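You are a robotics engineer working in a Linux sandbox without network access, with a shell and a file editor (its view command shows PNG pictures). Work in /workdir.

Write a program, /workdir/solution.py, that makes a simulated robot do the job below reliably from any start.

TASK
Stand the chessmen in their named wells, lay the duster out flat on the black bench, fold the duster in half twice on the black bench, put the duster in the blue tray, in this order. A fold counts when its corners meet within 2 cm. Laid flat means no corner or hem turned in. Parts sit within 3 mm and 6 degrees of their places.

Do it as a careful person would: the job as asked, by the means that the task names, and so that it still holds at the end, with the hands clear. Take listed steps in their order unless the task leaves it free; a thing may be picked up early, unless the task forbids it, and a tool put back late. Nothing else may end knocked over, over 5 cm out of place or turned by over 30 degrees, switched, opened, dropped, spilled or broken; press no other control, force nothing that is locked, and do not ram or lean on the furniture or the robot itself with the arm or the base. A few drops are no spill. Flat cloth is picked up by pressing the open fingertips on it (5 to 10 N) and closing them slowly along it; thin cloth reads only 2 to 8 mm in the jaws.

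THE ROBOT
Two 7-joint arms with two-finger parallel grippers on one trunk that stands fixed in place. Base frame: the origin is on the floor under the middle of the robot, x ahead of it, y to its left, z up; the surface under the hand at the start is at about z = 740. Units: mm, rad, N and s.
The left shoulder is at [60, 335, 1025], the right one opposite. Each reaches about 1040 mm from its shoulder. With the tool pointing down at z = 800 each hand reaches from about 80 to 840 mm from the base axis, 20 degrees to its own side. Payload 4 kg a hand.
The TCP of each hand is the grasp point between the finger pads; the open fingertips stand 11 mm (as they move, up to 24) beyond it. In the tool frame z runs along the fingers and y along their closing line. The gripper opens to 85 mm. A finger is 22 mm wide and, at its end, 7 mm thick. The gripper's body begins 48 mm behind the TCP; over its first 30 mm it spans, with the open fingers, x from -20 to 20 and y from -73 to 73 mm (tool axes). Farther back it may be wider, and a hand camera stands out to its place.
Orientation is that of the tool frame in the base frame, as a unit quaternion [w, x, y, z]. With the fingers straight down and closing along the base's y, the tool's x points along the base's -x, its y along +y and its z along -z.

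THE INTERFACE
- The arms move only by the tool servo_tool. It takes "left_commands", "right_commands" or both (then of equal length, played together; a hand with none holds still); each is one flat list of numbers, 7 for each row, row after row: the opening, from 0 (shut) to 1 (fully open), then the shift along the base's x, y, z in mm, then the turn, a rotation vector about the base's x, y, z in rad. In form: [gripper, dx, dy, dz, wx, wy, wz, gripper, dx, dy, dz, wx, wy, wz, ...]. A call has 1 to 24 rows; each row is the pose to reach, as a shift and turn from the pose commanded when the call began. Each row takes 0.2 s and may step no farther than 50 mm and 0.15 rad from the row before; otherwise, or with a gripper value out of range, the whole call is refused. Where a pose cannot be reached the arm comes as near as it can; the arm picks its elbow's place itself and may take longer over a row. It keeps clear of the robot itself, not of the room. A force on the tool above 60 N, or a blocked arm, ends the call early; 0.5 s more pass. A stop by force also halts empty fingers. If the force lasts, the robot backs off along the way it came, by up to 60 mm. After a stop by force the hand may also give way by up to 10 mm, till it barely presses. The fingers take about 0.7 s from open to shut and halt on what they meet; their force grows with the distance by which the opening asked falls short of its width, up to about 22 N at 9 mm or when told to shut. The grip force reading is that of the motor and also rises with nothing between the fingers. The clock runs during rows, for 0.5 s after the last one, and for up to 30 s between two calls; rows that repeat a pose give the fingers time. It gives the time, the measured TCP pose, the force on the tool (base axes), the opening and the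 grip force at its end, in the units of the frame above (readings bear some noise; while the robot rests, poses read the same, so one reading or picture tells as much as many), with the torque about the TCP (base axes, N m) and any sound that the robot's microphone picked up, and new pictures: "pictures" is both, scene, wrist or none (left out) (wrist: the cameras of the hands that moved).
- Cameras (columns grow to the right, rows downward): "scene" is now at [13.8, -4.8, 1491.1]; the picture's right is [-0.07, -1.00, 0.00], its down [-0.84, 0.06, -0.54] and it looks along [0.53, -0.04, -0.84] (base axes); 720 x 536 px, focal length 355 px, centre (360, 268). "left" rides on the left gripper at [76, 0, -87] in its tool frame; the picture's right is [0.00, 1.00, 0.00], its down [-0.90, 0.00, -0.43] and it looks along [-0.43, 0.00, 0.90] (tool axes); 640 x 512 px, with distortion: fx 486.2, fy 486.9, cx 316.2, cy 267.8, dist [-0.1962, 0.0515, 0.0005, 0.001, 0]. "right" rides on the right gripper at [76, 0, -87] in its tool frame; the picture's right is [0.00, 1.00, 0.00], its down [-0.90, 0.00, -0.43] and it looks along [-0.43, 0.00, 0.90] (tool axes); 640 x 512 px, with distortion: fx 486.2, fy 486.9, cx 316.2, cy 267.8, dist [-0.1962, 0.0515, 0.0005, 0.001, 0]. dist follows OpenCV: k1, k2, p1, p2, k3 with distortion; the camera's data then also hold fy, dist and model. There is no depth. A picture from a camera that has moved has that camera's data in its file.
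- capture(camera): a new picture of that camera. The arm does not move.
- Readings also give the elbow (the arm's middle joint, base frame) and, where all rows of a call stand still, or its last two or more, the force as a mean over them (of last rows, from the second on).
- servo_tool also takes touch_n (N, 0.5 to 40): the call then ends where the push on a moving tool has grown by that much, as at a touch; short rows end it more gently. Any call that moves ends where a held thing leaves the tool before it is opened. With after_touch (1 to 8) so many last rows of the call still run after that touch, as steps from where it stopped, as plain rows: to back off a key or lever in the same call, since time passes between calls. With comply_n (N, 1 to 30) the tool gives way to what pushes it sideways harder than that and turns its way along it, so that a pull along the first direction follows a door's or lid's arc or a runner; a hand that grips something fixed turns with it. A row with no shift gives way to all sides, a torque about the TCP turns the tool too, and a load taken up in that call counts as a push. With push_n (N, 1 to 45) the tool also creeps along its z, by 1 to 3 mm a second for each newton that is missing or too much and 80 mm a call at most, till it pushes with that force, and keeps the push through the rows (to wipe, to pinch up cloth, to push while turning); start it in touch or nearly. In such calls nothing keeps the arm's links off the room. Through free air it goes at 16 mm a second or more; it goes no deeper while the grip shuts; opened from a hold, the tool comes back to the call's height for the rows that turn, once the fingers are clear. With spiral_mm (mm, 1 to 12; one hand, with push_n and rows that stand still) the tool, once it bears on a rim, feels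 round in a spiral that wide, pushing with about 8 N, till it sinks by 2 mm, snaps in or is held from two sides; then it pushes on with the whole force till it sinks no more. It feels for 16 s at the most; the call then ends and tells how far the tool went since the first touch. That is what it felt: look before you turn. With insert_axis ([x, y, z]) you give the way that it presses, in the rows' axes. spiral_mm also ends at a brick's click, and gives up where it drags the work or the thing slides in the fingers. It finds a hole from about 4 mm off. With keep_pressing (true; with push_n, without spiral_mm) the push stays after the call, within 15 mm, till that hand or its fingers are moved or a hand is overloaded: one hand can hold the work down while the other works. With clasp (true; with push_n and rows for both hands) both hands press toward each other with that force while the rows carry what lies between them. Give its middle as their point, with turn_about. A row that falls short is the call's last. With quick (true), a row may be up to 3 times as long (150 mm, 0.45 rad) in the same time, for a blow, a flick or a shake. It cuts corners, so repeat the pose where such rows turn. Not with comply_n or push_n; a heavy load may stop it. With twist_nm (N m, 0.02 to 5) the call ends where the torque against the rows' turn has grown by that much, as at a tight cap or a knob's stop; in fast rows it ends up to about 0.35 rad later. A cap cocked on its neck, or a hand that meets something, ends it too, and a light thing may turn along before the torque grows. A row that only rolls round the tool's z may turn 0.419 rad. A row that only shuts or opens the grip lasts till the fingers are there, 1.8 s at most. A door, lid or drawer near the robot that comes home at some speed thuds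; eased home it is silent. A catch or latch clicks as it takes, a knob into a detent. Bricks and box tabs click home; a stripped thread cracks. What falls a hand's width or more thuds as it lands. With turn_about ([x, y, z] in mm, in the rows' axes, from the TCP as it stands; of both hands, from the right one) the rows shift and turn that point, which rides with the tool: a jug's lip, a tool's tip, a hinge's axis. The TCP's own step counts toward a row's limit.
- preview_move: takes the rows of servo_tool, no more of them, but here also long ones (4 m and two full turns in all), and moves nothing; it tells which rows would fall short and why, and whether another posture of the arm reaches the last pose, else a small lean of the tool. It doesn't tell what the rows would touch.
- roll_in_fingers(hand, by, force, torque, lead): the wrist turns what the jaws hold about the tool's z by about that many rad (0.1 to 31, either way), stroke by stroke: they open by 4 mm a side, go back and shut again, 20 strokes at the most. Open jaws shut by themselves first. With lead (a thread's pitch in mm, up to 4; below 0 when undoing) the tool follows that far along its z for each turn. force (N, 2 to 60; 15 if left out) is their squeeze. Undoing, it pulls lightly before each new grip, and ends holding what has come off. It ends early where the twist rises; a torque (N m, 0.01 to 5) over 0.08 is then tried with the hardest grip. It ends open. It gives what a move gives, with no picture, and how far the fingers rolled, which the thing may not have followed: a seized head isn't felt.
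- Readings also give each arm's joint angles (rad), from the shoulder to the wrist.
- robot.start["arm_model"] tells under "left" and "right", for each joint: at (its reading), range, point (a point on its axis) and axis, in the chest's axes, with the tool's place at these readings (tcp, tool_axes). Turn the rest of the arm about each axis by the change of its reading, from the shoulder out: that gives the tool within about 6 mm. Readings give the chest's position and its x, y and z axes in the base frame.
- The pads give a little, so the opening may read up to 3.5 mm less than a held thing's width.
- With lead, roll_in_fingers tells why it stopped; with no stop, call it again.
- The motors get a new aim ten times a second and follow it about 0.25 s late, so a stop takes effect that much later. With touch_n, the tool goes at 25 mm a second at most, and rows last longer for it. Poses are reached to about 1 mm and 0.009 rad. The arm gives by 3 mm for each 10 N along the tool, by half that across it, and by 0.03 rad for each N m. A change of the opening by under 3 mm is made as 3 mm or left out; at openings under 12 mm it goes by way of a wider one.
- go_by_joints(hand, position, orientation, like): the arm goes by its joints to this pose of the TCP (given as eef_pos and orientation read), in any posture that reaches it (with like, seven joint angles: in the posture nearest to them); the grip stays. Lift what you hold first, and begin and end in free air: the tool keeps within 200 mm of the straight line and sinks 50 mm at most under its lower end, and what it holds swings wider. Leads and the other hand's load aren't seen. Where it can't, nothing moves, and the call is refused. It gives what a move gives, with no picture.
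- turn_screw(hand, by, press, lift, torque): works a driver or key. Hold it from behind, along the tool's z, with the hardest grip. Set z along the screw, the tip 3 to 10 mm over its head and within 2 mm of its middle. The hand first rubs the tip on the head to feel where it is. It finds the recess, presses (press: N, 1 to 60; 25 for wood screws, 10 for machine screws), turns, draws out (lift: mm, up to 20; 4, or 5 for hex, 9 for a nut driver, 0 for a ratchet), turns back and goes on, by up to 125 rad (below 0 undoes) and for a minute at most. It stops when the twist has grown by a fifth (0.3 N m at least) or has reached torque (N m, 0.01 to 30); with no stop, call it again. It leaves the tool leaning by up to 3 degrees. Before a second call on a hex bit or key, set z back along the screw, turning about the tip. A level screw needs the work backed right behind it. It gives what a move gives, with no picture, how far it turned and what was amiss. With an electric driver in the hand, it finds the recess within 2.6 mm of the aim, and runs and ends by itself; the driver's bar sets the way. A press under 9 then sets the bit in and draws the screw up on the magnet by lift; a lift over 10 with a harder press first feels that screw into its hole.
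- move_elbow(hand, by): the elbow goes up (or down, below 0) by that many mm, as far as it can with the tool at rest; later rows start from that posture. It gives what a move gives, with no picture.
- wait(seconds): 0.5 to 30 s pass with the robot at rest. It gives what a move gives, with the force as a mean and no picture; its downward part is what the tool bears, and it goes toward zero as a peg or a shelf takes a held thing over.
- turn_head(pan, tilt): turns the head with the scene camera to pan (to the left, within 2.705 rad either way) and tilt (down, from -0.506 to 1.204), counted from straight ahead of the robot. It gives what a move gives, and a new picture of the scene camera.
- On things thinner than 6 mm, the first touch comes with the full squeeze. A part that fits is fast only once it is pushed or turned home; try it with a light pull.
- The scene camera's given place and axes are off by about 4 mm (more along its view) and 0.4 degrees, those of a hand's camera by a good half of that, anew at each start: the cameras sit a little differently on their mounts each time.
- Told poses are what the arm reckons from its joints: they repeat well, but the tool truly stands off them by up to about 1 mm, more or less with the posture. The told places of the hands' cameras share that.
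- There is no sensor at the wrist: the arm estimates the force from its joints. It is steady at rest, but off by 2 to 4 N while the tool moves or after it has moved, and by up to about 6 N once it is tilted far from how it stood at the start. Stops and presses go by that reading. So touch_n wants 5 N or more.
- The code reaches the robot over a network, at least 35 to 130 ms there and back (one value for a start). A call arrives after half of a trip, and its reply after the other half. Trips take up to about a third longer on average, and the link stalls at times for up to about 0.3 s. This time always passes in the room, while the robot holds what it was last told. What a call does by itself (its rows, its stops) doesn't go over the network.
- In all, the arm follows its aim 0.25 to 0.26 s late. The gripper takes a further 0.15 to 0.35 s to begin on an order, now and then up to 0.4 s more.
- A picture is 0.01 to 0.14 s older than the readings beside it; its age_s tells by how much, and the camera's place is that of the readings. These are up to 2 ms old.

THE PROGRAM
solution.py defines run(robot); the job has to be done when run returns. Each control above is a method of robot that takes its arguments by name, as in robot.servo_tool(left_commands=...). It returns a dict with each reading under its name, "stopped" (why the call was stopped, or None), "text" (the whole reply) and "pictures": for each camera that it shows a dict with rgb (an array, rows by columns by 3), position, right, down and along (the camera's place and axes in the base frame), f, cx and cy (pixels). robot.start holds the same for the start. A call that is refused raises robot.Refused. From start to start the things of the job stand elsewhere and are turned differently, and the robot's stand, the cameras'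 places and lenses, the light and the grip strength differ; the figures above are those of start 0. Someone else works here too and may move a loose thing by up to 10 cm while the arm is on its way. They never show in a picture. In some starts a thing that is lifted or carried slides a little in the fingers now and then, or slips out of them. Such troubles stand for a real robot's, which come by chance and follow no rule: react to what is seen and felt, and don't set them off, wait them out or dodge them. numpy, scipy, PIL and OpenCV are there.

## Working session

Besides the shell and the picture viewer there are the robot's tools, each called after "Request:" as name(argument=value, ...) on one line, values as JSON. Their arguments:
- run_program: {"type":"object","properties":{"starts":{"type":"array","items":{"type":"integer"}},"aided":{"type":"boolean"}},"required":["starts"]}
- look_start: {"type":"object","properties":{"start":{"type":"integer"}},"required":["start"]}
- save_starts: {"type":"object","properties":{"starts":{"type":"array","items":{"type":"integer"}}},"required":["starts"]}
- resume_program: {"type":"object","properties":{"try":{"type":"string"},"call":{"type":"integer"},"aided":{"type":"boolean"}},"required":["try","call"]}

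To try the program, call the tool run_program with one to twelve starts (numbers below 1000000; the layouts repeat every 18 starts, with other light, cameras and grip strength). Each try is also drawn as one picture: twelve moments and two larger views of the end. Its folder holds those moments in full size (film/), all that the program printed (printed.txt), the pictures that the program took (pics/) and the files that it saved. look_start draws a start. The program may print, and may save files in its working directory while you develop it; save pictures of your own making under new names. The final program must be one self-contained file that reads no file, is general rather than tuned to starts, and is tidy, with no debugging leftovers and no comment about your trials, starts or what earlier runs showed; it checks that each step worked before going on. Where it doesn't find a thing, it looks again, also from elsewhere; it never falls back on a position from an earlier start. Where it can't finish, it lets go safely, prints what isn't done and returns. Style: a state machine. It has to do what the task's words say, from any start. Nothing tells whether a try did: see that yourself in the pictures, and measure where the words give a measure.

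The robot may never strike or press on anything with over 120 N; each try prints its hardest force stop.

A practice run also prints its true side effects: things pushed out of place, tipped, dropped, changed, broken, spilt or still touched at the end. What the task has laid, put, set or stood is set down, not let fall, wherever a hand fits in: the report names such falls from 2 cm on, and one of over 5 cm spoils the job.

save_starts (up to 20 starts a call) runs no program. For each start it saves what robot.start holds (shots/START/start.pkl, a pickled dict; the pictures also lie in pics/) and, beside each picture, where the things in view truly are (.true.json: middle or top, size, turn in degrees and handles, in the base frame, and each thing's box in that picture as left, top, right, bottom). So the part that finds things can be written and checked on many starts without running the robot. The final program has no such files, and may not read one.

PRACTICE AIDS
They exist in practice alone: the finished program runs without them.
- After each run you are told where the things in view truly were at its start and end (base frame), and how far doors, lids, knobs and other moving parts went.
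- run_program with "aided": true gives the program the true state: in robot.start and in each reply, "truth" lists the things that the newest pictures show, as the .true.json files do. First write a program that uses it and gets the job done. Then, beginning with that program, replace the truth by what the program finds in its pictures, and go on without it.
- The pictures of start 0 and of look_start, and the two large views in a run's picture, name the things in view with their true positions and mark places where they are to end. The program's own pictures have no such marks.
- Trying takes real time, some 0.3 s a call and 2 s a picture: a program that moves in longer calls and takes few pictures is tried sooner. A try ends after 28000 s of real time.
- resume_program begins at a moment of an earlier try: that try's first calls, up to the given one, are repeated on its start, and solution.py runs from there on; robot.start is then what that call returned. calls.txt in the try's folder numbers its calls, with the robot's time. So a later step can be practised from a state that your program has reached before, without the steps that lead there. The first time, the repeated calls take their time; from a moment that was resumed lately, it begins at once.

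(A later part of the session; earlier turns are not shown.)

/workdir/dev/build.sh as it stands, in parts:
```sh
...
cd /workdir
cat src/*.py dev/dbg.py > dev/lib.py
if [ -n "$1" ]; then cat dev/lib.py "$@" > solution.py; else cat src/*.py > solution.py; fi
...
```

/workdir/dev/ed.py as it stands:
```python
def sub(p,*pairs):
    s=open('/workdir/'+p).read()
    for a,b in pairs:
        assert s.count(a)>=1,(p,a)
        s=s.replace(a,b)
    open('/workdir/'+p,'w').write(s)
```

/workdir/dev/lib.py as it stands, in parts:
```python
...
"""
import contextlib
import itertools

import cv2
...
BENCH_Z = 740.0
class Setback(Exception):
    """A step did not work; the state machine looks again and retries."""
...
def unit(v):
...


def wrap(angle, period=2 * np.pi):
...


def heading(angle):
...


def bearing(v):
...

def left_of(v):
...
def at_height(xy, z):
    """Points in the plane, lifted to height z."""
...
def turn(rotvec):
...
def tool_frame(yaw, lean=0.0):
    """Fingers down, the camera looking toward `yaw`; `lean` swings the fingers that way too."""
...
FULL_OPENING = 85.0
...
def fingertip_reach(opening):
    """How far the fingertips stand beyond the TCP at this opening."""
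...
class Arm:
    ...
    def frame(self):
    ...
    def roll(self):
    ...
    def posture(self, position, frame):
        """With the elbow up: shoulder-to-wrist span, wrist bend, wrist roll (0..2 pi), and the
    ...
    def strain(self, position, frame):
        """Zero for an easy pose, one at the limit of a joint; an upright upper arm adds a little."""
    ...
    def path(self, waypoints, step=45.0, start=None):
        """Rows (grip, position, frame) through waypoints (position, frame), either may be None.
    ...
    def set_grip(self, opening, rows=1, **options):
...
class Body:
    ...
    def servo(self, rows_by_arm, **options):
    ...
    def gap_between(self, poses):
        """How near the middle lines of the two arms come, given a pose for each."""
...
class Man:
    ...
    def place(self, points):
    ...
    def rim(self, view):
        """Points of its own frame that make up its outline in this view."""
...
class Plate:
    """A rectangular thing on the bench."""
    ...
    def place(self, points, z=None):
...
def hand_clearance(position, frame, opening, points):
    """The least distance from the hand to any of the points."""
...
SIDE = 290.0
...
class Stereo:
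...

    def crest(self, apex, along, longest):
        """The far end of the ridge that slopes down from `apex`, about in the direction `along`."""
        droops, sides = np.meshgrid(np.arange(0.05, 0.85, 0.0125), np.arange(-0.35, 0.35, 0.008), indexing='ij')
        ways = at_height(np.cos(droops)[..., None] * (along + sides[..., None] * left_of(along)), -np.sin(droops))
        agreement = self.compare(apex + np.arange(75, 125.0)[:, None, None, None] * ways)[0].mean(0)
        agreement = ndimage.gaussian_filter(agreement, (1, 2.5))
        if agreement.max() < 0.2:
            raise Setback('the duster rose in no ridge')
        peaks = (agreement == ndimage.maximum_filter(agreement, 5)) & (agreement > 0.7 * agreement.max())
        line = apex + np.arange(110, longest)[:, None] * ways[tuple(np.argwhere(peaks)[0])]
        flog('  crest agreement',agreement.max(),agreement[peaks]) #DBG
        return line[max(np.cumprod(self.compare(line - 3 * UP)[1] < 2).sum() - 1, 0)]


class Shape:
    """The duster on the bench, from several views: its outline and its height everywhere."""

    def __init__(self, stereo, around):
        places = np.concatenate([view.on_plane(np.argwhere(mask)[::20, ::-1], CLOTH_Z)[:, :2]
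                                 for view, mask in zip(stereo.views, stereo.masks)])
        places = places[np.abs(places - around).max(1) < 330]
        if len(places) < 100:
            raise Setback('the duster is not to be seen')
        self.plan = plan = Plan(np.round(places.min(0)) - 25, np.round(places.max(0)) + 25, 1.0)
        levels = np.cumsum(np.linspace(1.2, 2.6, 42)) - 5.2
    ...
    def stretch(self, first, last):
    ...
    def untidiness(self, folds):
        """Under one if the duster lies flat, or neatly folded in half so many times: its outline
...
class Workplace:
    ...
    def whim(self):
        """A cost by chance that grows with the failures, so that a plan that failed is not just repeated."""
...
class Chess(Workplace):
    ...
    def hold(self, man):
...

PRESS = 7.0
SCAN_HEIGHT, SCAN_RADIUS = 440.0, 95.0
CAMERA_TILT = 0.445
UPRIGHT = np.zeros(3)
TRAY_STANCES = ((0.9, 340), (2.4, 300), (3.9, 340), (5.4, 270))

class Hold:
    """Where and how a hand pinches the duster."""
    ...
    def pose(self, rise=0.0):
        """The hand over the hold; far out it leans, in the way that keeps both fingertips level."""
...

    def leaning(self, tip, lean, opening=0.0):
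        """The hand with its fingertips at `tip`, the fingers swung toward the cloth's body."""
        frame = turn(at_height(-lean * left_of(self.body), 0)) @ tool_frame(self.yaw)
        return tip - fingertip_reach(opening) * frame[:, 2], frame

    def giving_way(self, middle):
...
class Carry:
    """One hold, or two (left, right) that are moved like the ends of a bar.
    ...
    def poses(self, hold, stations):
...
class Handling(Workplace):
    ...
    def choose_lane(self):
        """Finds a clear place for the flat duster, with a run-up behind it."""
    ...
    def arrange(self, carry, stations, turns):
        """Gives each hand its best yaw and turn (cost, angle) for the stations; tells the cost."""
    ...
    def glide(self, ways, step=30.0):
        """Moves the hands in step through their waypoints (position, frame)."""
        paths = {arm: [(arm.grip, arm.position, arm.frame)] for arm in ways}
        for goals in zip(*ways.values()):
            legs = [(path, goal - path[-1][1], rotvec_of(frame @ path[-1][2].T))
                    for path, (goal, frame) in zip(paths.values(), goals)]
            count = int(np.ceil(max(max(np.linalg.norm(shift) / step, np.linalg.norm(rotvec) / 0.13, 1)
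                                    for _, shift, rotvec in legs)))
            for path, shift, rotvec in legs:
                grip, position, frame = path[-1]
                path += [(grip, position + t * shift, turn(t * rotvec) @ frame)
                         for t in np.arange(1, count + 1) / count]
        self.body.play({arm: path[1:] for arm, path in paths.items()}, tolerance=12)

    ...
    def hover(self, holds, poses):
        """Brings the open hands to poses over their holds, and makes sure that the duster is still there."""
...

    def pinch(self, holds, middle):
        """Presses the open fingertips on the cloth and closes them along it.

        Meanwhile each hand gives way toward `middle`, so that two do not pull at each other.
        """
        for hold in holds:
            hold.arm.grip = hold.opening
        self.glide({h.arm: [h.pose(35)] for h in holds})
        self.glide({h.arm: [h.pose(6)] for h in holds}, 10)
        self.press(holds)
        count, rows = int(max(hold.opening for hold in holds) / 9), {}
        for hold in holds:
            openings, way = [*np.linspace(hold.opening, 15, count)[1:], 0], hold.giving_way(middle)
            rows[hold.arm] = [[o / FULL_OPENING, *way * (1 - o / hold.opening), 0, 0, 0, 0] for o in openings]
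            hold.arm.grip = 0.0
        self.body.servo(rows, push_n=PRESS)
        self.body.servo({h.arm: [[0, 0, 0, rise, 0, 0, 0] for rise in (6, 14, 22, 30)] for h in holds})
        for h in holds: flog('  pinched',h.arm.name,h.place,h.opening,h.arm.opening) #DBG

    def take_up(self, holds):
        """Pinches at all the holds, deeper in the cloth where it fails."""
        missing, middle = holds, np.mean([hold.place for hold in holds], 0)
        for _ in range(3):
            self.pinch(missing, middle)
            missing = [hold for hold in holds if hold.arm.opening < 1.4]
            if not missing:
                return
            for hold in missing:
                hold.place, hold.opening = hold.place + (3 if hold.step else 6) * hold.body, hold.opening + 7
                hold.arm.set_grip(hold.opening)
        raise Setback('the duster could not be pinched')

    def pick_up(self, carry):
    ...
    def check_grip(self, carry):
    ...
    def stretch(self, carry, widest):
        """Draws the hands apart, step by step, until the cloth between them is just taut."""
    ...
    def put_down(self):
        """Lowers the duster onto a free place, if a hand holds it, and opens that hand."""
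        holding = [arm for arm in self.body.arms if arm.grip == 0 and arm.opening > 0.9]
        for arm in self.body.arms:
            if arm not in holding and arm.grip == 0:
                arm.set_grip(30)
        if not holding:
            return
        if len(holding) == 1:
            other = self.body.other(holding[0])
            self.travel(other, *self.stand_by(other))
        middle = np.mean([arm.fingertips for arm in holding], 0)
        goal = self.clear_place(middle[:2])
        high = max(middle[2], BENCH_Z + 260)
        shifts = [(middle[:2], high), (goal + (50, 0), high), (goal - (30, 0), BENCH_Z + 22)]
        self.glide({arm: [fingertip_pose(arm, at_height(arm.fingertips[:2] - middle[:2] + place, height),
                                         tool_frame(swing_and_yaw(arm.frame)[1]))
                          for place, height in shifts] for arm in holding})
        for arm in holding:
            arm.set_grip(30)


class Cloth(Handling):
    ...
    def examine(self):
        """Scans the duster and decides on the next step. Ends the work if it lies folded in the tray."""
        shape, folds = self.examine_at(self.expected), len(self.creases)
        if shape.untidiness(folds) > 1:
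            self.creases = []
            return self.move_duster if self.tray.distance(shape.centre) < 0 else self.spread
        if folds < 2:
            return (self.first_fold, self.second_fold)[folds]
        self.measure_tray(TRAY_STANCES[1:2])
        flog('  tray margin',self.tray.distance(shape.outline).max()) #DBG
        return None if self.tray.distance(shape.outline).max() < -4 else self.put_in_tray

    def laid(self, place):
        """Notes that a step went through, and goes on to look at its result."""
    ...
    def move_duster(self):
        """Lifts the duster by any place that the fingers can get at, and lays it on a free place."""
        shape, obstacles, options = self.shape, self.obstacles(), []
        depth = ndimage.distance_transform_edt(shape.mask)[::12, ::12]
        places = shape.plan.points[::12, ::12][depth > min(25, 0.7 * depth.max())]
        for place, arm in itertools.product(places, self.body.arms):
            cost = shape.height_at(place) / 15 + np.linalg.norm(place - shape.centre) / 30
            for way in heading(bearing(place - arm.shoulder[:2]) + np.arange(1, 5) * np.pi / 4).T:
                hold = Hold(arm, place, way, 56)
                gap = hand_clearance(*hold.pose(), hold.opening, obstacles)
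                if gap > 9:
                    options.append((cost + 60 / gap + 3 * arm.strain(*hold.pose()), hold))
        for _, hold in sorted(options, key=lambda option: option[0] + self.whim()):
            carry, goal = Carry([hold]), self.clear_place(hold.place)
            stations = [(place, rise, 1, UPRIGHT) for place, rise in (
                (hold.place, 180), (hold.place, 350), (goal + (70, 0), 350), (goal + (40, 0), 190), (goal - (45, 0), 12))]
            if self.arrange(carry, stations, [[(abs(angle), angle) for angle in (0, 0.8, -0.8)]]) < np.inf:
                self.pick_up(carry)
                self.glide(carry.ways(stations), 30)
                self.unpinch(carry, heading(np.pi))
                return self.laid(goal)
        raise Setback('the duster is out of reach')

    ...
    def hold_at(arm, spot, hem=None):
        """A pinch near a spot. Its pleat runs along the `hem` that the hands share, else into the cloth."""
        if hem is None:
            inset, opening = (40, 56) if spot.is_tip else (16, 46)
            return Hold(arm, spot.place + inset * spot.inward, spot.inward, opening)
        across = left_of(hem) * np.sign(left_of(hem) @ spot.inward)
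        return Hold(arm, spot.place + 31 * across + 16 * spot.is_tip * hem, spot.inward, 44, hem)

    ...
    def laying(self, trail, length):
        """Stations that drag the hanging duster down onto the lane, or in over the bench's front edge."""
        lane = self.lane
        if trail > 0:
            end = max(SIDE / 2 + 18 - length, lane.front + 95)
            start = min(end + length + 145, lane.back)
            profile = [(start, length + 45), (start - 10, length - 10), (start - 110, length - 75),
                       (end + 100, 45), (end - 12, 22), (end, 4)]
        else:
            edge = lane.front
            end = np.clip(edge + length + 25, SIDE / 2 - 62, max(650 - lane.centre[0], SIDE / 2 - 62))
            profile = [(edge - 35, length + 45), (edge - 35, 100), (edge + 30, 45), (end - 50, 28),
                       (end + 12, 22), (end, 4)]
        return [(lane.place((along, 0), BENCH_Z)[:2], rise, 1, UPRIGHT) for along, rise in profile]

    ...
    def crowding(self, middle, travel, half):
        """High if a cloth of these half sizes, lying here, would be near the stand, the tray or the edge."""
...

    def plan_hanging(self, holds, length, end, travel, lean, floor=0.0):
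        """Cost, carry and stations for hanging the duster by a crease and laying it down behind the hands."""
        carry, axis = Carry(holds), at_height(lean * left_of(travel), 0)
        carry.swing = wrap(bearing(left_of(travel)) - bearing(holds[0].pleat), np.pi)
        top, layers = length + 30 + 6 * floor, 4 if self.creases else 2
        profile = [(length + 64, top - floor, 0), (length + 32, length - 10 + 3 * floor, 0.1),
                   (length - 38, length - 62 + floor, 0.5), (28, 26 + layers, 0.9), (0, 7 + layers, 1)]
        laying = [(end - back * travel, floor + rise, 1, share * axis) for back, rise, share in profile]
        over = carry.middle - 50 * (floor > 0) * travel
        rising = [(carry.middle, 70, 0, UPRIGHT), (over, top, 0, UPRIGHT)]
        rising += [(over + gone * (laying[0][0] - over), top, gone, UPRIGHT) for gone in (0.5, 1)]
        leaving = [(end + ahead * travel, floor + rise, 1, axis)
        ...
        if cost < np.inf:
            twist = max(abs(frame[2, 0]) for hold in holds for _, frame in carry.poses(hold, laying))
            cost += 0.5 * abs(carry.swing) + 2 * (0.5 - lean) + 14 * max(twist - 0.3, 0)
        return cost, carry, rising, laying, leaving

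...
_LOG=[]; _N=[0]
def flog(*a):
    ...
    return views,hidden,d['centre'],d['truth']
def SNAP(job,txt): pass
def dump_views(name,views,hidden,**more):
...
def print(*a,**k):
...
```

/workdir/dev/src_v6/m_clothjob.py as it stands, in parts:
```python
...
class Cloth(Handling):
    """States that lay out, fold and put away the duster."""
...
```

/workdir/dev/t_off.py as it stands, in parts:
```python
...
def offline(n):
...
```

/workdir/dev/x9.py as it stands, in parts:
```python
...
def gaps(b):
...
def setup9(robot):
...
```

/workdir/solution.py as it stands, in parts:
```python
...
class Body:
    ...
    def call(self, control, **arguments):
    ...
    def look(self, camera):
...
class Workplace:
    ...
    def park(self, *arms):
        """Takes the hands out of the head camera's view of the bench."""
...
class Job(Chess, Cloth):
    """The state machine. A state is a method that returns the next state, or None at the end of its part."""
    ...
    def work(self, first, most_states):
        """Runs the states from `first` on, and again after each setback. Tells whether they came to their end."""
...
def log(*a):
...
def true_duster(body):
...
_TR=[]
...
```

```bash
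cd /workdir
python3 - <<'E'
import sys; sys.path.insert(0,'dev')
from ed import sub
s=open('src/m_clothjob.py').read()
i=s.index("    def plan_hanging(self")
new='''    def plan_hanging(self, holds, end, travel, lean, profile):
        """Cost, carry and stations for hanging the duster by a crease and laying it down behind the hands.

        The profile tells how far before their end and how high the fingertips pass, and with what share of the lean.
        """
        carry, axis = Carry([copy.copy(hold) for hold in holds]), at_height(lean * left_of(travel), 0)
        carry.swing = wrap(bearing(left_of(travel)) - bearing(holds[0].pleat), np.pi)
        laying = [(end - back * travel, rise, 1, share * axis) for back, rise, share in profile]
        start, top, _, first_lean = laying[0]
        rising = [(carry.middle, 70, 0, UPRIGHT), (carry.middle, top, 0, UPRIGHT)]
        rising += [(carry.middle + gone * (start - carry.middle), top, gone, gone * first_lean) for gone in (0.25, 0.5, 0.75, 1)]
        leaving = [(end + ahead * travel, laying[-1][1] + rise, 1, axis) for ahead, rise in ((30, 5), (42, 42))]
        cost = self.arrange(carry, rising + laying + leaving, [[(0, carry.swing)]] * 2)
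        if cost < np.inf:
            twist = max(abs(frame[2] @ (1, 0, 0)) for hold in carry.holds for _, frame in carry.poses(hold, laying))
            cost += 0.5 * abs(carry.swing) + 2 * (0.5 - lean) + 14 * max(twist - 0.2, 0)
        return cost, carry, rising, laying, leaving

    def best_hanging(self, options):
        """The way of travel and the plan that cost least; an option is a cost and plan_hanging's arguments."""
        best = (np.inf,)
        for extra, *option in sorted(options, key=lambda option: option[0]):
            if extra + 0.5 < best[0]:
                cost, *plan = self.plan_hanging(*option)
                cost += extra + self.whim()
                if cost < best[0]:
                    best = (cost, option[2], *plan)
                    said=(cost,extra,len(option[0]),option[1],round(np.degrees(bearing(option[2]))),option[3],round(np.degrees(plan[0].swing))) #DBG
        if best[0] == np.inf:
            raise Setback('the hands cannot take the duster where it lies')
        flog(' hang',*said) #DBG
        return best[1:]

    def hang_and_lay(self, carry, rising, laying, leaving, opening):
        """Lifts the held crease, lays the duster down behind it, and slips the fingers off forward."""
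        self.glide(carry.ways(rising), 25)
        SNAP(self,'hang') #DBG
        self.check_grip(carry)
        self.glide(carry.ways(laying), 20)
        SNAP(self,'laid') #DBG
        for arm in carry.arms:
            arm.grip = opening
        self.body.servo({arm: [[opening / FULL_OPENING, 0, 0, 0, 0, 0, 0]] * 2 for arm in carry.arms})
        self.glide(carry.ways(leaving), 14)
        self.glide(carry.ways([(leaving[-1][0], 170, 1, UPRIGHT)]), 40)

    def fold_places(self, ways, shifts, half):
        """Cost, hands' end, way of travel and lean for laying the folded duster, of these half sizes, near the lane."""
        for (extra, angle), shift, lean in itertools.product(ways, shifts, (0.5, 0.3, 0.1)):
            travel = heading(np.radians(angle))
            goal = self.lane.centre + shift[0] * travel + shift[1] * left_of(travel)
            extra += self.crowding(goal, travel, half) + self.crowding(goal - 90 * travel, travel, half) / 2
            yield extra + np.linalg.norm(goal - (490, -20)) / 150, goal + (HANG - SIDE / 4) * travel, travel, lean

    def side_middles(self):
        corners = self.shape.corners()
        return (corners + np.roll(corners, -1, 0)) / 2

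    def first_fold(self):
        """Pinches the middles of two opposite hems, lifts them, and lays the two halves down together."""
        middles, options = self.side_middles(), []
        ways = [(0, -90), (0, 90), (0.5, -105), (0.5, 75), (0.5, -75), (0.5, 105)]
        places = list(self.fold_places(ways, list(itertools.product((0, 45), (0, 35, -35))), (SIDE / 4, SIDE / 2)))
        for ends in zip(middles, np.roll(middles, 2, 0)):
            if unit(ends[0] - ends[1])[1] > -0.3:
                holds = [Hold(arm, end + 17 * unit(other - end), unit(other - end), 44)
                         for arm, end, other in zip(self.body.arms, ends, ends[::-1])]
                options += [(extra, holds, *place, ONTO_BENCH) for extra, *place in places]
        travel, carry, rising, laying, leaving = self.best_hanging(options)
        self.pick_up(carry)
        self.hang_and_lay(carry, rising, laying, leaving, 16)
        self.creases = [travel]
        return self.laid(laying[-1][0] - 50 * travel)

    def second_fold(self):
        """Takes the folded duster by the middles of its crease and of its open hems, and draws it in
        over the bench's front edge, which strokes the hanging corners back."""
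        middles, options = self.side_middles(), []
        k = np.argmax(middles @ self.creases[0])
        along = unit(middles[k - 2] - middles[k])
        arm = self.left if along[1] < 0 else self.right
        holds = [Hold(arm, middles[k] + 8 * along, along, 54), Hold(self.body.other(arm), middles[k - 2] - 21 * along, -along, 60)]
        shifts = list(itertools.product((0, -50), (0, 50, 100)))
        for extra, end, travel, lean in self.fold_places([(0, 0), (0.7, -12), (0.7, 12)], shifts, (SIDE / 4, SIDE / 4)):
            edge = (end[0] - self.front + 75 * abs(travel[1])) / travel[0]
            profile = [(edge + 35, HANG + 45, 0.6), (edge + 35, 75, 0.6), (edge - 30, 48, 0.7), (28, 30, 0.9), (0, 11, 1)]
            options.append((extra, holds[::arm.side], end, travel, lean, profile))
        travel, carry, rising, laying, leaving = self.best_hanging(options)
        self.take_both_layers(carry, *carry.holds[::arm.side])
        self.hang_and_lay(carry, rising[1:], laying, leaving, 24)
        self.creases = [heading(bearing(self.creases[0]) + carry.swing), travel]
        return self.laid(laying[-1][0] - 50 * travel)

    def take_both_layers(self, carry, lifting, catching):
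        """A pinch at the open hems would take the upper layer only. So one hand pinches the crease and lifts,
        till both layers rise in an arch between the other hand's open fingers, which then shut on it."""
        def stance(hold, rise, lean, ahead=0):
            return hold.leaning(at_height(hold.place + ahead * hold.body, BENCH_Z + rise), lean, hold.arm.grip)

        self.hover([lifting, catching], [lifting.pose(110), catching.leaning(at_height(catching.place, BENCH_Z + 110), 0.3)])
        self.take_up([lifting], lifts=(3, 6))
        self.glide({catching.arm: [stance(catching, 13, 0.3)]}, 20)
        self.glide({lifting.arm: [stance(lifting, 56, 0.3, 7)]}, 6)
        self.glide({catching.arm: [stance(catching, 23, 0.3)]}, 6)
        SNAP(self,'arch',catching.arm) #DBG
        catching.arm.set_grip(14, 4)
        catching.arm.set_grip(0)
        SNAP(self,'caught',catching.arm) #DBG
        if catching.arm.opening < 0.7 * lifting.arm.opening:
            raise Setback('the arch could not be gripped')
        self.glide({hold.arm: [stance(hold, 90, 0, 6)] for hold in carry.holds}, 12)
        self.stretch(carry, carry.width + 4)
        carry.width -= 2

    def put_in_tray(self):
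        """Scoops up the second crease, by both ends if both hands reach the tray, and draws the duster in over its rim."""
        corners, options = self.shape.corners(), []
        sides = np.roll(corners, -1, 0) - corners
        k = np.argmin([left_of(unit(side)) @ self.creases[1] for side in sides])
        along, middle = unit(sides[k]), corners[k] + sides[k] / 2 + 7 * left_of(unit(sides[k]))
        inward, half = left_of(along), max(np.linalg.norm(sides[k]) / 2 - 15, 57) * np.sign(along[1])
        to_hems = -22 * np.sign(along @ self.creases[0])
        square = self.tray.yaw + np.pi / 2 * round((bearing(-inward) - self.tray.yaw) / (np.pi / 2))
        for extra, arms, offsets in ((0, self.body.arms, (half, -half)), (5, [self.right], [to_hems]), (7, [self.left], [to_hems])):
            holds = [Hold(arm, middle + offset * along, inward, 34, along, step=4) for arm, offset in zip(arms, offsets)]
            for slant, lean, aside in itertools.product((0, -0.12), (0.5, 0.3, 0.1), (0, 12)):
                travel = heading(square + slant)
                end = self.tray.centre + (0, aside) + 51 * travel + np.mean(offsets) * left_of(travel)
                options.append((extra + 4 * abs(slant) + aside / 30, holds, end, travel, lean, INTO_TRAY))
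        travel, carry, rising, laying, leaving = self.best_hanging(options)
        self.pick_up(carry)
        self.hang_and_lay(carry, rising, laying, leaving, 24)
        self.creases = [heading(bearing(side) + carry.swing) for side in self.creases]
        return self.laid(self.tray.centre)
'''
open('src/m_clothjob.py','w').write(s[:i]+new)
sub('src/m_clothjob.py',
("TRAY_STANCES = (","""HANG = 123.0  # how far the folded duster hangs from the fingertips
ONTO_BENCH = ((220, 158, 0), (205, 132, 0.1), (120, 93, 0.4), (68, 58, 0.7), (28, 28, 0.9), (0, 9, 1))
INTO_TRAY = ((215, 170, 0), (205, 137, 0), (140, 126, 0.2), (85, 76, 0.5), (28, 35, 0.9), (0, 15, 1))
TRAY_STANCES = ("""),
("def pinch(self, holds, middle):","def pinch(self, holds, middle, lifts):"),
("for rise in (6, 14, 22, 30)] for h in holds})","for rise in lifts] for h in holds})"),
("def take_up(self, holds):","def take_up(self, holds, lifts=(6, 14, 22, 30)):"),
("self.pinch(missing, middle)","self.pinch(missing, middle, lifts)"),
("if hold.arm.opening < 1.4]","if hold.arm.opening < 1.55]"),
("(end - 12, 22), (end, 4)]","(end - 12, 26), (end, 11)]"),
("(end + 12, 22), (end, 4)]","(end + 12, 26), (end, 11)]"),
("(goal - (30, 0), BENCH_Z + 22)]","(goal - (30, 0), BENCH_Z + 30)]"),
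("(goal - (45, 0), 12))]","(goal - (45, 0), 18))]"),
("tolerance=12)","tolerance=14)"),
("31 * across + 16 * spot.is_tip * hem, spot.inward, 44, hem)","HEM[0] * across + 16 * spot.is_tip * hem, spot.inward, HEM[1], hem)"),
("PRESS = 7.0\n","PRESS = 7.0\nHEM = [31, 44]\n"),
("        if shape.untidiness(folds) > 1:\n","        if shape.untidiness(folds) > 1 or self.failures > 3:\n"),
("abs(frame[2] @ (1, 0, 0))","abs(frame[2, 0])"),
)
sub('src/a_head.py',("import contextlib\n","import contextlib\nimport copy\n"))
s=open('src/h_duster.py').read()
i=s.index("\n    def crest(self"); j=s.index("\n\nclass Shape:")
open('src/h_duster.py','w').write(s[:i]+s[j:])
sub('dev/dbg.py',("def SNAP(job,txt): pass","def SNAP(job,txt,arm=None): pass"))
E
sed -n 45,62p src/h_duster.py; grep -n "TRAY_FLOOR" src/*.py
cat > dev/t_fold.py <<'E'
import sys; sys.path.insert(0,'dev')
from t_off import *
import types,io
class Done(Exception): pass
def rect(c,yaw,half):
    return Plate(*c,yaw).place(np.array([(-1,-1),(1,-1),(1,1),(-1,1)])*half,BENCH_Z)[:,:2]
rng=np.random.default_rng(int(sys.argv[1]))
for n in (list(map(int,sys.argv[2:])) or range(18)):
    job=offline(n); job.loose=[]; job.seated=set(range(8)); buf=io.StringIO(); lib._LOG[0]=buf
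    job.front+=8; job.choose_lane(); t0=time.time()
    job.pick_up=lambda carry:None; job.hang_and_lay=lambda *a:None; job.take_both_layers=lambda *a:None
    c=job.lane.centre+rng.uniform(-20,20,2)*(1,.5); yaw=job.lane.yaw+rng.uniform(-.06,.06); half=np.array([146,146])
    try:
        for k,step in enumerate((job.first_fold,job.second_fold,job.put_in_tray)):
            C=rect(c,yaw,half); job.shape=types.SimpleNamespace(corners=lambda:C); step()
            c=job.expected; yaw=bearing(job.creases[-1]); half=np.array([73,146 if k==0 else 73])
    except Setback as e: print('FAIL',k,end=' ')
    L=buf.getvalue().splitlines(); print(n,round(job.front),np.round(job.lane.centre),round(np.degrees(job.lane.yaw)),'|'.join(l[5:] for l in L if 'hang' in l),round(time.time()-t0),flush=True)
E
dev/build.sh && python3 dev/lint.py dev/lib.py; (python3 dev/t_fold.py 0 0 1 2 3 4 5 6 7 8 > /tmp/a.txt & python3 dev/t_fold.py 0 9 10 11 12 13 14 15 16 17 > /tmp/b.txt; wait; cat /tmp/a.txt /tmp/b.txt)
```

```text
    """Several views of the duster; `hidden` marks for each what the fingers cover."""

    def __init__(self, views, hidden):
        self.views, self.masks = views, [yellow_mask(view) for view in views]
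        self.layers = [np.dstack([weave(view, mask), signed_distance(mask | covered | ~view.valid),
                                  view.valid & ~covered]).astype(np.float32)
                       for view, mask, covered in zip(views, self.masks, hidden)]

    def compare(self, points):
        """For each point: how well the views agree on the weave there, how many pixels it lies
        outside the duster in any of them, and how many of them show it."""
        texture, outside, known = np.moveaxis(
            [view.sample(layer, points) for view, layer in zip(self.views, self.layers)], -1, 0)
        count, outside = known.sum(0), outside.max(0)
        agreement = (texture.sum(0) ** 2 - (texture ** 2).sum(0)) / np.maximum(count * (count - 1), 6)
        return agreement * ((outside <= 0) & (count > 1.5)), outside, count


src/f_stand.py:9:TRAY_FLOOR = BENCH_Z + 4.0
undefined []
attrs ['Refused', 'SimpleNamespace', 'discard', 'format_exc', 'fun', 'time']
unused ['brief', 'truth', 'crop', 'load_scan', 'dump_views', 'run_view', 'overlay', 'sees', 'TRAY_FLOOR']
0 228 [ 502. -145.] -8  2.92 1.37 2 [492.9, -43.7] 75 0.5 -4| 3.37 0.74 2 [502.5, -95.0] 0 0.5 15| 7.97 5.88 1 [488.0, -445.9] -7 0.1 -7 5
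1 228 [474.  44.] 0  1.66 0.18 2 [474.0, -51.5] -90 0.5 -3| 3.07 0.98 2 [474.5, 44.0] 0 0.5 0| 9.0 7.0 1 [491.0, -258.0] 0 0.1 0 7
2 228 [474.  30.] 0  1.6 0.15 2 [474.0, -65.5] -90 0.5 0| 3.11 0.36 2 [524.5, 30.0] 0 0.5 0| 9.0 7.0 1 [491.0, -258.0] 0 0.1 0 7
3 228 [ 474. -103.] 0  3.5 1.69 2 [498.7, -10.8] 75 0.5 78| 3.6 0.6 2 [524.5, -103.0] 0 0.5 15| 7.97 5.88 1 [488.0, -395.9] -7 0.1 -7 5
FAIL 1 4 228 [474. -47.] 0  2.48 0.32 2 [474.0, 48.5] 90 0.1 -2 4
5 278 [482. -40.] 0  1.58 0.35 2 [482.0, 55.5] 90 0.5 0| 2.88 0.35 2 [532.5, -40.0] 0 0.3 0| 7.15 0.48 2 [540.6, -386.1] -7 0.1 -7 5
6 228 [ 474. -138.] 0  3.0 1.3 2 [498.7, -45.8] 75 0.5 -12| 3.29 0.54 2 [524.5, -88.0] 0 0.5 15| 7.97 5.88 1 [488.0, -445.9] -7 0.1 -7 8
7 278 [482. -40.] 0  1.61 0.35 2 [482.0, 55.5] 90 0.5 -1| 2.88 0.35 2 [532.5, -40.0] 0 0.3 0| 7.91 5.88 1 [538.0, -445.9] -7 0.1 -7 6
8 328 [546. -96.] 0  4.74 2.04 2 [570.7, -3.8] 75 0.3 72| 3.55 0.72 2 [596.5, -96.0] 0 0.5 15| 7.04 0.48 2 [590.6, -386.1] -7 0.1 -7 7
9 278 [482.  -5.] 0  1.56 0.29 2 [482.0, -55.5] -90 0.5 3| 2.85 0.32 2 [532.5, -5.0] 0 0.3 0| 10.56 7.4 1 [541.0, -296.0] 0 0.1 0 5
10 328 [532.  -5.] 0  3.24 1.15 2 [518.9, -53.8] -105 0.5 72| 3.41 0.5 2 [582.5, -5.0] 0 0.5 15| 5.71 0.48 2 [590.6, -336.1] -7 0.1 -7 8
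11 328 [574. -40.] -8  3.65 0.91 2 [539.0, -135.5] -90 0.1 8| 3.38 0.6 2 [624.5, -40.0] 0 0.5 0| 5.9 0.48 2 [590.6, -336.1] -7 0.1 -7 8
12 228 [ 502. -159.] -8  4.69 2.59 2 [492.9, -57.7] 75 0.1 -4| 4.21 1.06 2 [502.5, -159.0] 0 0.5 15| 7.97 5.88 1 [488.0, -445.9] -7 0.1 -7 4
13 278 [496. -54.] 0  2.49 0.63 2 [496.0, 41.5] 90 0.5 -2| 3.0 0.34 2 [546.5, -54.0] 0 0.3 0| 7.97 5.88 1 [538.0, -345.9] -7 0.1 -7 3
14 228 [474. -40.] 0  1.66 0.27 2 [474.0, 55.5] 90 0.3 0| 2.78 0.19 2 [524.5, -40.0] 0 0.5 0| 7.97 5.88 1 [488.0, -345.9] -7 0.1 -7 5
15 278 [482. -40.] 0  2.11 0.55 2 [482.0, -90.5] -90 0.3 3| 2.89 0.36 2 [532.5, -40.0] 0 0.3 0| 10.56 7.4 1 [541.0, -296.0] 0 0.1 0 4
16 278 [ 482. -131.] 0  3.32 1.46 2 [506.7, -38.8] 75 0.5 74| 3.12 0.3 2 [532.5, -31.0] 0 0.3 15| 7.69 5.88 1 [538.0, -495.9] -7 0.1 -7 7
17 228 [474. -75.] 0  1.98 0.16 2 [474.0, 20.5] 90 0.5 -3| 2.86 0.13 2 [524.5, -25.0] 0 0.5 0| 7.97 5.88 1 [488.0, -395.9] -7 0.1 -7 7
```

```bash
cd /workdir && python3 - <<'E'
import sys; sys.path.insert(0,'dev')
from ed import sub
sub('src/m_clothjob.py',
("(28, 28, 0.9), (0, 9, 1))","(28, 28, 0.9), (0, 9, 1),\n              (-32, 14, 1), (-46, 50, 1))"),
("(28, 35, 0.9), (0, 15, 1))","(28, 35, 0.9), (0, 15, 1),\n             (-25, 26, 1), (-40, 59, 1))"),
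("(edge - 30, 48, 0.7), (28, 30, 0.9), (0, 11, 1)]","(edge - 30, 48, 0.7), (28, 30, 0.9), (0, 11, 1),\n                       (-32, 15, 1), (-46, 50, 1)]"),
("""        laying = [(end - back * travel, rise, 1, share * axis) for back, rise, share in profile]
""","""        stations = [(end - back * travel, rise, 1, share * axis) for back, rise, share in profile]
        laying, leaving = stations[:-2], stations[-2:]
"""),
("""        leaving = [(end + ahead * travel, laying[-1][1] + rise, 1, axis) for ahead, rise in ((30, 5), (42, 42))]
""",""),
("and with what share of the lean.\n","and with what share of the\n        lean. Its last two stations come after the fingers have opened.\n"),
)
sub('src/f_stand.py',("TRAY_FLOOR = BENCH_Z + 4.0\n",""))
E
dev/build.sh; cat > /tmp/t.py <<'E'
import sys; sys.path.insert(0,'dev')
from t_off import *
job=offline(4); job.loose=[]; job.seated=set(range(8)); job.front+=8; job.choose_lane()
Y=np.array([0,1.])
for yc in (-50,0,40):
  for lean in (.5,.3):
    holds=[Hold(job.left,(474,64),-Y,54),Hold(job.right,(474,-53),Y,60)]
    end=np.array([524.,yc]); edge=end[0]-job.front
    profile=[(edge + 35, HANG + 45, 0.6), (edge + 35, 75, 0.6), (edge - 30, 48, 0.7), (28, 30, 0.9), (0, 11, 1),(-32, 15, 1), (-46, 50, 1)]
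    cost,carry,r,l,lv=job.plan_hanging(holds,end,heading(0),lean,profile); print(yc,lean,cost)
    for h in carry.holds: h.yaw=bearing(h.pleat); h.turn=0
    P=[[h.pose(),h.pose(110)]+carry.poses(h,r+l+lv) for h in carry.holds]
    for h,ps in zip(carry.holds,P): print(' ',h.arm.name[0],[round(h.arm.strain(*p),2) for p in ps],[round(abs(h.arm.posture(*p)[2]-np.pi),1) for p in ps][7:11])
    print('  gap',[round(job.body.gap_between(dict(zip(carry.arms,p)))) for p in zip(*P)])
E
python3 /tmp/t.py | sed 's/np.float64//g'
```

```text
lane [474.0, -47.0, 0.0] 0.0 -246.0 330.0 0.49
-50 0.5 inf
  l [(0.31), (0.31), (0.31), (0.31), (0.38), (0.45), (0.52), (0.6), (0.6), (0.47), (0.31), (0.37), (0.72), (0.69), (0.62)] [(2.4), (2.4), (2.3), (2.1)]
  r [(0.34), (0.34), (0.34), (0.34), (0.34), (0.35), (0.37), (0.38), (0.38), (0.24), (0.09), 0, (0.32), (0.72), (0.66)] [(2.2), (2.2), (2.1), (2.0)]
  gap [117, 117, 117, 117, 117, 117, 117, 117, 117, 117, 117, 117, 118, 123, 128]
-50 0.3 inf
  l [(0.31), (0.31), (0.31), (0.31), (0.41), (0.51), (0.63), (0.76), (0.76), (0.66), (0.47), (0.2), (0.18), (0.53), (0.6)] [(2.5), (2.5), (2.4), (2.3)]
  r [(0.34), (0.34), (0.34), (0.34), (0.37), (0.41), (0.47), (0.55), (0.55), (0.42), (0.23), (0.02), 0, 0, (0.2)] [(2.3), (2.3), (2.2), (2.1)]
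  gap [117, 117, 117, 117, 117, 117, 117, 117, 117, 117, 117, 117, 117, 117, 119]
0 0.5 inf
  l [(0.31), (0.31), (0.31), (0.31), (0.35), (0.4), (0.45), (0.5), (0.5), (0.36), (0.2), (0.07), (0.57), (0.69), (0.63)] [(2.3), (2.3), (2.2), (2.1)]
  r [(0.34), (0.34), (0.34), (0.34), (0.37), (0.41), (0.45), (0.5), (0.5), (0.36), (0.2), (0.07), (0.57), (0.69), (0.63)] [(2.3), (2.3), (2.2), (2.1)]
  gap [117, 117, 117, 117, 117, 117, 117, 117, 117, 117, 117, 117, 117, 122, 127]
0 0.3 inf
  l [(0.31), (0.31), (0.31), (0.31), (0.38), (0.46), (0.55), (0.66), (0.66), (0.55), (0.35), (0.11), (0.09), (0.23), (0.45)] [(2.4), (2.4), (2.3), (2.2)]
  r [(0.34), (0.34), (0.34), (0.34), (0.4), (0.47), (0.56), (0.66), (0.66), (0.55), (0.35), (0.11), (0.09), (0.23), (0.45)] [(2.4), (2.4), (2.3), (2.2)]
  gap [117, 117, 117, 117, 117, 117, 117, 117, 117, 117, 117, 117, 117, 117, 117]
40 0.5 inf
  l [(0.31), (0.31), (0.31), (0.31), (0.33), (0.35), (0.38), (0.41), (0.41), (0.26), (0.12), 0, (0.37), (0.63), (0.71)] [(2.2), (2.2), (2.1), (2.0)]
  r [(0.34), (0.34), (0.34), (0.34), (0.39), (0.45), (0.52), (0.58), (0.58), (0.45), (0.29), (0.31), (0.66), (0.64), (0.7)] [(2.4), (2.4), (2.3), (2.1)]
  gap [117, 117, 117, 117, 117, 117, 117, 117, 117, 117, 117, 117, 118, 124, 126]
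40 0.3 inf
  l [(0.31), (0.31), (0.31), (0.31), (0.36), (0.41), (0.48), (0.57), (0.57), (0.45), (0.26), (0.04), (0.01), (0.02), (0.24)] [(2.4), (2.4), (2.3), (2.1)]
  r [(0.34), (0.34), (0.34), (0.34), (0.42), (0.51), (0.62), (0.74), (0.74), (0.64), (0.44), (0.19), (0.16), (0.47), (0.68)] [(2.5), (2.5), (2.4), (2.3)]
  gap [117, 117, 117, 117, 117, 117, 117, 117, 117, 117, 117, 117, 117, 117, 117]
```

```bash
cd /workdir && python3 - <<'E'
import sys; sys.path.insert(0,'dev')
from ed import sub
sub('src/m_clothjob.py',
("""        places = list(self.fold_places(ways, list(itertools.product((0, 45), (0, 35, -35))), (SIDE / 4, SIDE / 2)))
""","""        shifts, places = list(itertools.product((0, 28, 55), (0, 35, -35))), []
        for extra, end, travel, lean in self.fold_places(ways, shifts, (SIDE / 4, SIDE / 2)):
            room = self.arch_holds(end + 23 * travel, end - HANG * travel)[1]
            places.append((extra + max(35 - room, 0) ** 2 / 100, end, travel, lean))
"""),
("""        along = unit(middles[k - 2] - middles[k])
        arm = self.left if along[1] < 0 else self.right
        holds = [Hold(arm, middles[k] + 8 * along, along, 54), Hold(self.body.other(arm), middles[k - 2] - 21 * along, -along, 60)]
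""","""        holds, room = self.arch_holds(middles[k], middles[k - 2])
        if room < 7:
            raise Setback('the hands have no room for the second fold')
        order = holds[0].arm.side
"""),
("holds[::arm.side], end","holds[::order], end"),("*carry.holds[::arm.side])","*carry.holds[::order])"),
("""    def second_fold(self):""","""    def arch_holds(self, crease, hems):
        \"\"\"The lifting and the catching hold, by the middles of the crease and of the open hems, and the room they have.\"\"\"
        along, obstacles = unit(hems - crease), self.obstacles()
        arm = self.left if along[1] < 0 else self.right
        lifting, catching = Hold(arm, crease + 8 * along, along, 54), Hold(self.body.other(arm), hems - 21 * along, -along, 60)
        poses = lifting.stance(0, 0), lifting.stance(56, 0.3), catching.stance(13, 0.3)
        return [lifting, catching], min(hand_clearance(*pose, 60, obstacles) for pose in poses)

    def second_fold(self):"""),
("""        def stance(hold, rise, lean, ahead=0):
            return hold.leaning(at_height(hold.place + ahead * hold.body, BENCH_Z + rise), lean, hold.arm.grip)

        self.hover([lifting, catching], [lifting.pose(110), catching.leaning(at_height(catching.place, BENCH_Z + 110), 0.3)])
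""","""        self.hover([lifting, catching], [lifting.pose(110), catching.stance(110, 0.3)])
"""),
("[stance(catching, 13, 0.3)]","[catching.stance(9, 0.3)]"),("catching.stance(13, 0.3)\n","catching.stance(9, 0.3)\n"),
("[stance(lifting, 56, 0.3, 7)]","[lifting.stance(56, 0.3, 7)]"),
("[stance(catching, 23, 0.3)]","[catching.stance(15, 0.3)]"),
("[stance(hold, 90, 0, 6)]","[hold.stance(90, 0, 6)]"),
("""    def leaning(self, tip, lean, opening=0.0):
        \"\"\"The hand with its fingertips at `tip`, the fingers swung toward the cloth's body.\"\"\"
        frame = turn(at_height(-lean * left_of(self.body), 0)) @ tool_frame(self.yaw)
        return tip - fingertip_reach(opening) * frame[:, 2], frame
""","""    def stance(self, rise, lean, ahead=0.0):
        \"\"\"The hand with its shut fingertips over the hold, or ahead of it, and swung toward the cloth's body.\"\"\"
        frame = turn(at_height(-lean * left_of(self.body), 0)) @ tool_frame(self.yaw)
        return at_height(self.place + ahead * self.body, BENCH_Z + rise) - fingertip_reach(0) * frame[:, 2], frame
"""),
)
E
dev/build.sh;  python3 dev/lint.py dev/lib.py; (python3 dev/t_fold.py 1 0 1 2 3 4 5 6 7 8 > /tmp/a.txt & python3 dev/t_fold.py 1 9 10 11 12 13 14 15 16 17 > /tmp/b.txt; wait; cat /tmp/a.txt /tmp/b.txt)
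```

```text
undefined []
attrs ['Refused', 'SimpleNamespace', 'discard', 'format_exc', 'fun', 'time']
unused ['brief', 'truth', 'crop', 'load_scan', 'dump_views', 'run_view', 'overlay', 'sees']
0 228 [ 502. -145.] -8  2.95 1.36 2 [495.5, -34.0] 75 0.5 -5| 3.46 0.74 2 [502.5, -95.0] 0 0.5 15| 6.22 5.0 1 [491.0, -452.0] 0 0.5 0 7
1 228 [474.  44.] 0  1.55 0.27 2 [474.0, -34.5] -90 0.5 1| 3.16 0.98 2 [474.5, 44.0] 0 0.5 0| 4.86 0.48 2 [490.6, -286.1] -7 0.3 -7 9
2 228 [474.  30.] 0  1.55 0.21 2 [474.0, -48.5] -90 0.5 0| 3.1 0.36 2 [524.5, 30.0] 0 0.5 0| 4.86 0.48 2 [490.6, -286.1] -7 0.3 -7 8
3 228 [ 474. -103.] 0  3.29 1.47 2 [439.0, -181.5] -90 0.1 0| 3.38 0.6 2 [524.5, -103.0] 0 0.5 0| 6.22 5.0 1 [491.0, -358.0] 0 0.5 0 4
4 228 [474. -47.] 0  2.55 0.56 2 [474.0, -125.5] -90 0.1 1| 2.94 0.23 2 [524.5, -47.0] 0 0.5 0| 5.07 0.48 2 [490.6, -336.1] -7 0.1 -7 4
5 278 [482. -40.] 0  1.47 0.26 2 [482.0, 38.5] 90 0.5 1| 2.91 0.35 2 [532.5, -40.0] 0 0.3 0| 6.2 5.0 1 [541.0, -402.0] 0 0.5 0 6
6 228 [ 474. -138.] 0  3.21 1.33 2 [467.5, -27.0] 75 0.5 73| 3.41 0.54 2 [524.5, -88.0] 0 0.5 15| 6.22 5.0 1 [491.0, -452.0] 0 0.5 0 11
7 278 [482. -40.] 0  1.42 0.25 2 [482.0, 38.5] 90 0.5 -3| 2.91 0.35 2 [532.5, -40.0] 0 0.3 0| 6.26 5.0 1 [541.0, -452.0] 0 0.5 0 6
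8 328 [546. -96.] 0  4.63 1.83 2 [573.3, 5.9] 75 0.3 75| 3.61 0.72 2 [596.5, -96.0] 0 0.5 15| 6.19 5.0 1 [591.0, -402.0] 0 0.3 0 10
9 278 [482.  -5.] 0  1.54 0.29 2 [482.0, -55.5] -90 0.5 2| 2.89 0.32 2 [532.5, -5.0] 0 0.3 0| 5.3 0.48 2 [540.6, -336.1] -7 0.1 -7 7
10 328 [532.  -5.] 0  3.05 1.35 2 [511.7, -80.8] -105 0.5 76| 3.45 0.5 2 [582.5, -5.0] 0 0.5 15| 5.38 0.48 2 [590.6, -336.1] -7 0.1 -7 11
11 328 [574. -40.] -8  3.7 1.48 2 [519.9, -106.8] -105 0.5 83| 3.46 0.6 2 [624.5, -40.0] 0 0.5 15| 5.58 0.48 2 [590.6, -336.1] -7 0.1 -7 10
12 228 [ 502. -159.] -8  5.71 3.0 2 [467.0, -237.5] -90 0.1 8| 4.08 1.06 2 [502.5, -159.0] 0 0.5 0| 6.22 5.0 1 [491.0, -408.0] 0 0.5 0 6
13 278 [496. -54.] 0  2.75 0.65 2 [496.0, 24.5] 90 0.5 1| 3.0 0.34 2 [546.5, -54.0] 0 0.3 0| 5.3 0.48 2 [540.6, -336.1] -7 0.1 -7 5
14 228 [474. -40.] 0  1.6 0.29 2 [474.0, 38.5] 90 0.5 1| 2.96 0.19 2 [524.5, -40.0] 0 0.5 0| 5.07 0.48 2 [490.6, -336.1] -7 0.1 -7 7
15 278 [482. -40.] 0  1.8 0.41 2 [482.0, 38.5] 90 0.5 -2| 2.92 0.36 2 [532.5, -40.0] 0 0.3 0| 5.3 0.48 2 [540.6, -336.1] -7 0.1 -7 5
16 278 [ 482. -131.] 0  3.11 1.31 2 [509.3, -29.1] 75 0.5 72| 3.23 0.3 2 [532.5, -31.0] 0 0.3 15| 6.08 5.0 1 [541.0, -502.0] 0 0.3 0 10
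17 228 [474. -75.] 0  1.88 0.14 2 [474.0, 30.5] 90 0.5 0| 2.9 0.13 2 [524.5, -25.0] 0 0.5 0| 6.22 5.0 1 [491.0, -402.0] 0 0.5 0 9
```

```bash
cd /workdir && sed -i 's/catching.stance(15, 0.3)/catching.stance(18, 0.3)/' src/m_clothjob.py && cat > dev/e_batch.py <<'E'
_SN=[0]
def SNAP(job,txt,arm=None):
    b=job.body; arm=arm or (job.right if job.right.grip==0 else job.left); v=b.look(arm.name); t=true_duster(b)
    im=cv2.resize(v.rgb[75:525,28:703],(300,200),interpolation=cv2.INTER_AREA); cv2.putText(im,f'{_N[0]} {txt} {arm.name[0]} {job.left.opening:.1f} {job.right.opening:.1f}',(3,14),0,.45,(255,0,0),1)
    cv2.imwrite(f'snap{_SN[0]:02d}_{txt}.png',im[...,::-1]); _SN[0]+=1
    if t:
        C=np.array(t['own_corners']); flog('  snap',txt,'call',_TR[1],*[x for a in b.arms for x in (a.name[0],a.fingertips,a.opening)],(C-arm.fingertips).round().astype(int).tolist())
_ff=Cloth.first_fold
def first_fold(self):
    if not hasattr(self,'waited'):
        self.waited=1; flog(' spread',0,0,'WAIT')
        for _ in range(3): self.body.call('wait',seconds=30)
        return self.examine
    return _ff(self)
Cloth.first_fold=first_fold
def run(robot):
    job=Job(robot); HEM[:]=[(37,48),(28.5,42)][int(abs(robot.start['left_eef_pos'][0])*10)%2]; flog('HEM',HEM)
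    job.work(job.prepare,10); job.work(job.clear_stand,150); n=len(job.seated)
    done=job.work(job.find_duster,34); t=true_duster(job.body); C=np.array(t['own_corners']) if t else np.zeros((4,3))
    job.park(); log('seated',n,'duster',done,'gap',np.linalg.norm(C[:,None]-C,axis=2).max(),'hem',HEM[0],'t',job.body.readings['t'],'rt',_time.time()-_T0)
E
dev/build.sh dev/e_batch.py; python3 dev/lint.py solution.py | head -1; cat > /tmp/t.py <<'E'
import pickle
for n in range(18): print(n,int(abs(pickle.load(open(f'shots/{n}/start.pkl','rb'))['left_eef_pos'][0])*10)%2,end='; ')
E
python3 /tmp/t.py
```

```text
undefined []
0 0; 1 0; 2 1; 3 1; 4 0; 5 1; 6 1; 7 1; 8 0; 9 1; 10 0; 11 0; 12 0; 13 0; 14 1; 15 1; 16 1; 17 1; 
```

```bash
cd /workdir && cat > dev/e.py <<'E'
def run(robot):
    job,b,L,R=setup9(robot); job.creases=[heading(np.pi/2)]; job.expected=np.array([476.,-5]); job.waited=1
    job.front=278; done=job.work(job.examine,5); log('done',done,gaps(b))
E
dev/build.sh dev/e_batch.py dev/x9.py dev/e.py; tail -5 solution.py; cat dev/build.sh
```

```text
    for a in carry.arms: a.grip=opening
    job.body.servo({a:[[opening/85,0,0,0,0,0,0]]*2 for a in carry.arms}); job.glide(carry.ways(leaving),14); job.glide(carry.ways([(leaving[-1][0],170,1,UPRIGHT)]),40)
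def run(robot):
    job,b,L,R=setup9(robot); job.creases=[heading(np.pi/2)]; job.expected=np.array([476.,-5]); job.waited=1
    job.front=278; done=job.work(job.examine,5); log('done',done,gaps(b))
#!/bin/bash
# build.sh [experiment.py ...] : concatenates the sources into solution.py
cd /workdir
cat src/*.py dev/dbg.py > dev/lib.py
if [ -n "$1" ]; then cat dev/lib.py "$@" > solution.py; else cat src/*.py > solution.py; fi
python3 -m py_compile solution.py
```

Request:
resume_program(try="050_start9", call=387, aided=true)

```text
start 9: the program ran to its end; ended at 760 s after 83 calls; force stops 0; side effects: none; picture: runs/053_start9/film.png
truly, at the start (base frame, mm): cream show stand middle [606.0, 384.0, 752.0], turned 102.0 degrees; red bishop middle [561.0, 210.0, 771.0], turned 140.0 degrees; red queen middle [504.0, 190.0, 779.0], turned -166.0 degrees; red king middle [443.0, 491.0, 786.0], turned -154.0 degrees; red bishop middle [480.0, 419.0, 771.0], turned -158.0 degrees; red rook middle [338.0, 318.0, 766.0], turned 92.0 degrees; red knight middle [382.0, 205.0, 769.0], turned 85.0 degrees; red knight middle [294.0, 192.0, 769.0], turned 20.0 degrees; red rook middle [323.0, 542.0, 766.0], turned 6.0 degrees; duster middle [589.0, 49.0, 760.0], its own corners [[657.0, 11.0, 741.0], [589.0, -54.0, 741.0], [529.0, 66.0, 741.0], [620.0, 142.0, 741.0]], 22% lying open; black bench top [660.0, 30.0, 740.0], turned -90.0 degrees; tray top [490.0, -330.0, 744.0], turned -90.0 degrees; blue tray middle [490.0, -330.0, 751.0], turned -90.0 degrees; leaflet middle [886.0, 236.0, 873.0], turned -82.0 degrees
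truly, at the end (base frame, mm): cream show stand middle [606.0, 384.0, 752.0], turned 102.0 degrees; red bishop middle [555.0, 450.0, 787.0], turned 138.0 degrees; red queen middle [576.0, 352.0, 795.0], turned -169.0 degrees; red king middle [565.0, 400.0, 802.0], turned -74.0 degrees; red bishop middle [587.0, 303.0, 787.0], turned -160.0 degrees; red rook middle [642.0, 314.0, 782.0], turned 102.0 degrees; red knight middle [630.0, 365.0, 785.0], turned 103.0 degrees; red knight middle [620.0, 413.0, 785.0], turned 103.0 degrees; red rook middle [610.0, 462.0, 782.0], turned 9.0 degrees; duster middle [486.0, -331.0, 747.0], its own corners [[413.0, -399.0, 748.0], [413.0, -393.0, 747.0], [415.0, -399.0, 746.0], [416.0, -395.0, 745.0]], 26% lying open; black bench top [660.0, 30.0, 740.0], turned -90.0 degrees; tray top [490.0, -330.0, 744.0], turned -90.0 degrees; blue tray middle [490.0, -330.0, 751.0], turned -90.0 degrees
done True [3, 4, 4, 6, 6, 6]
```

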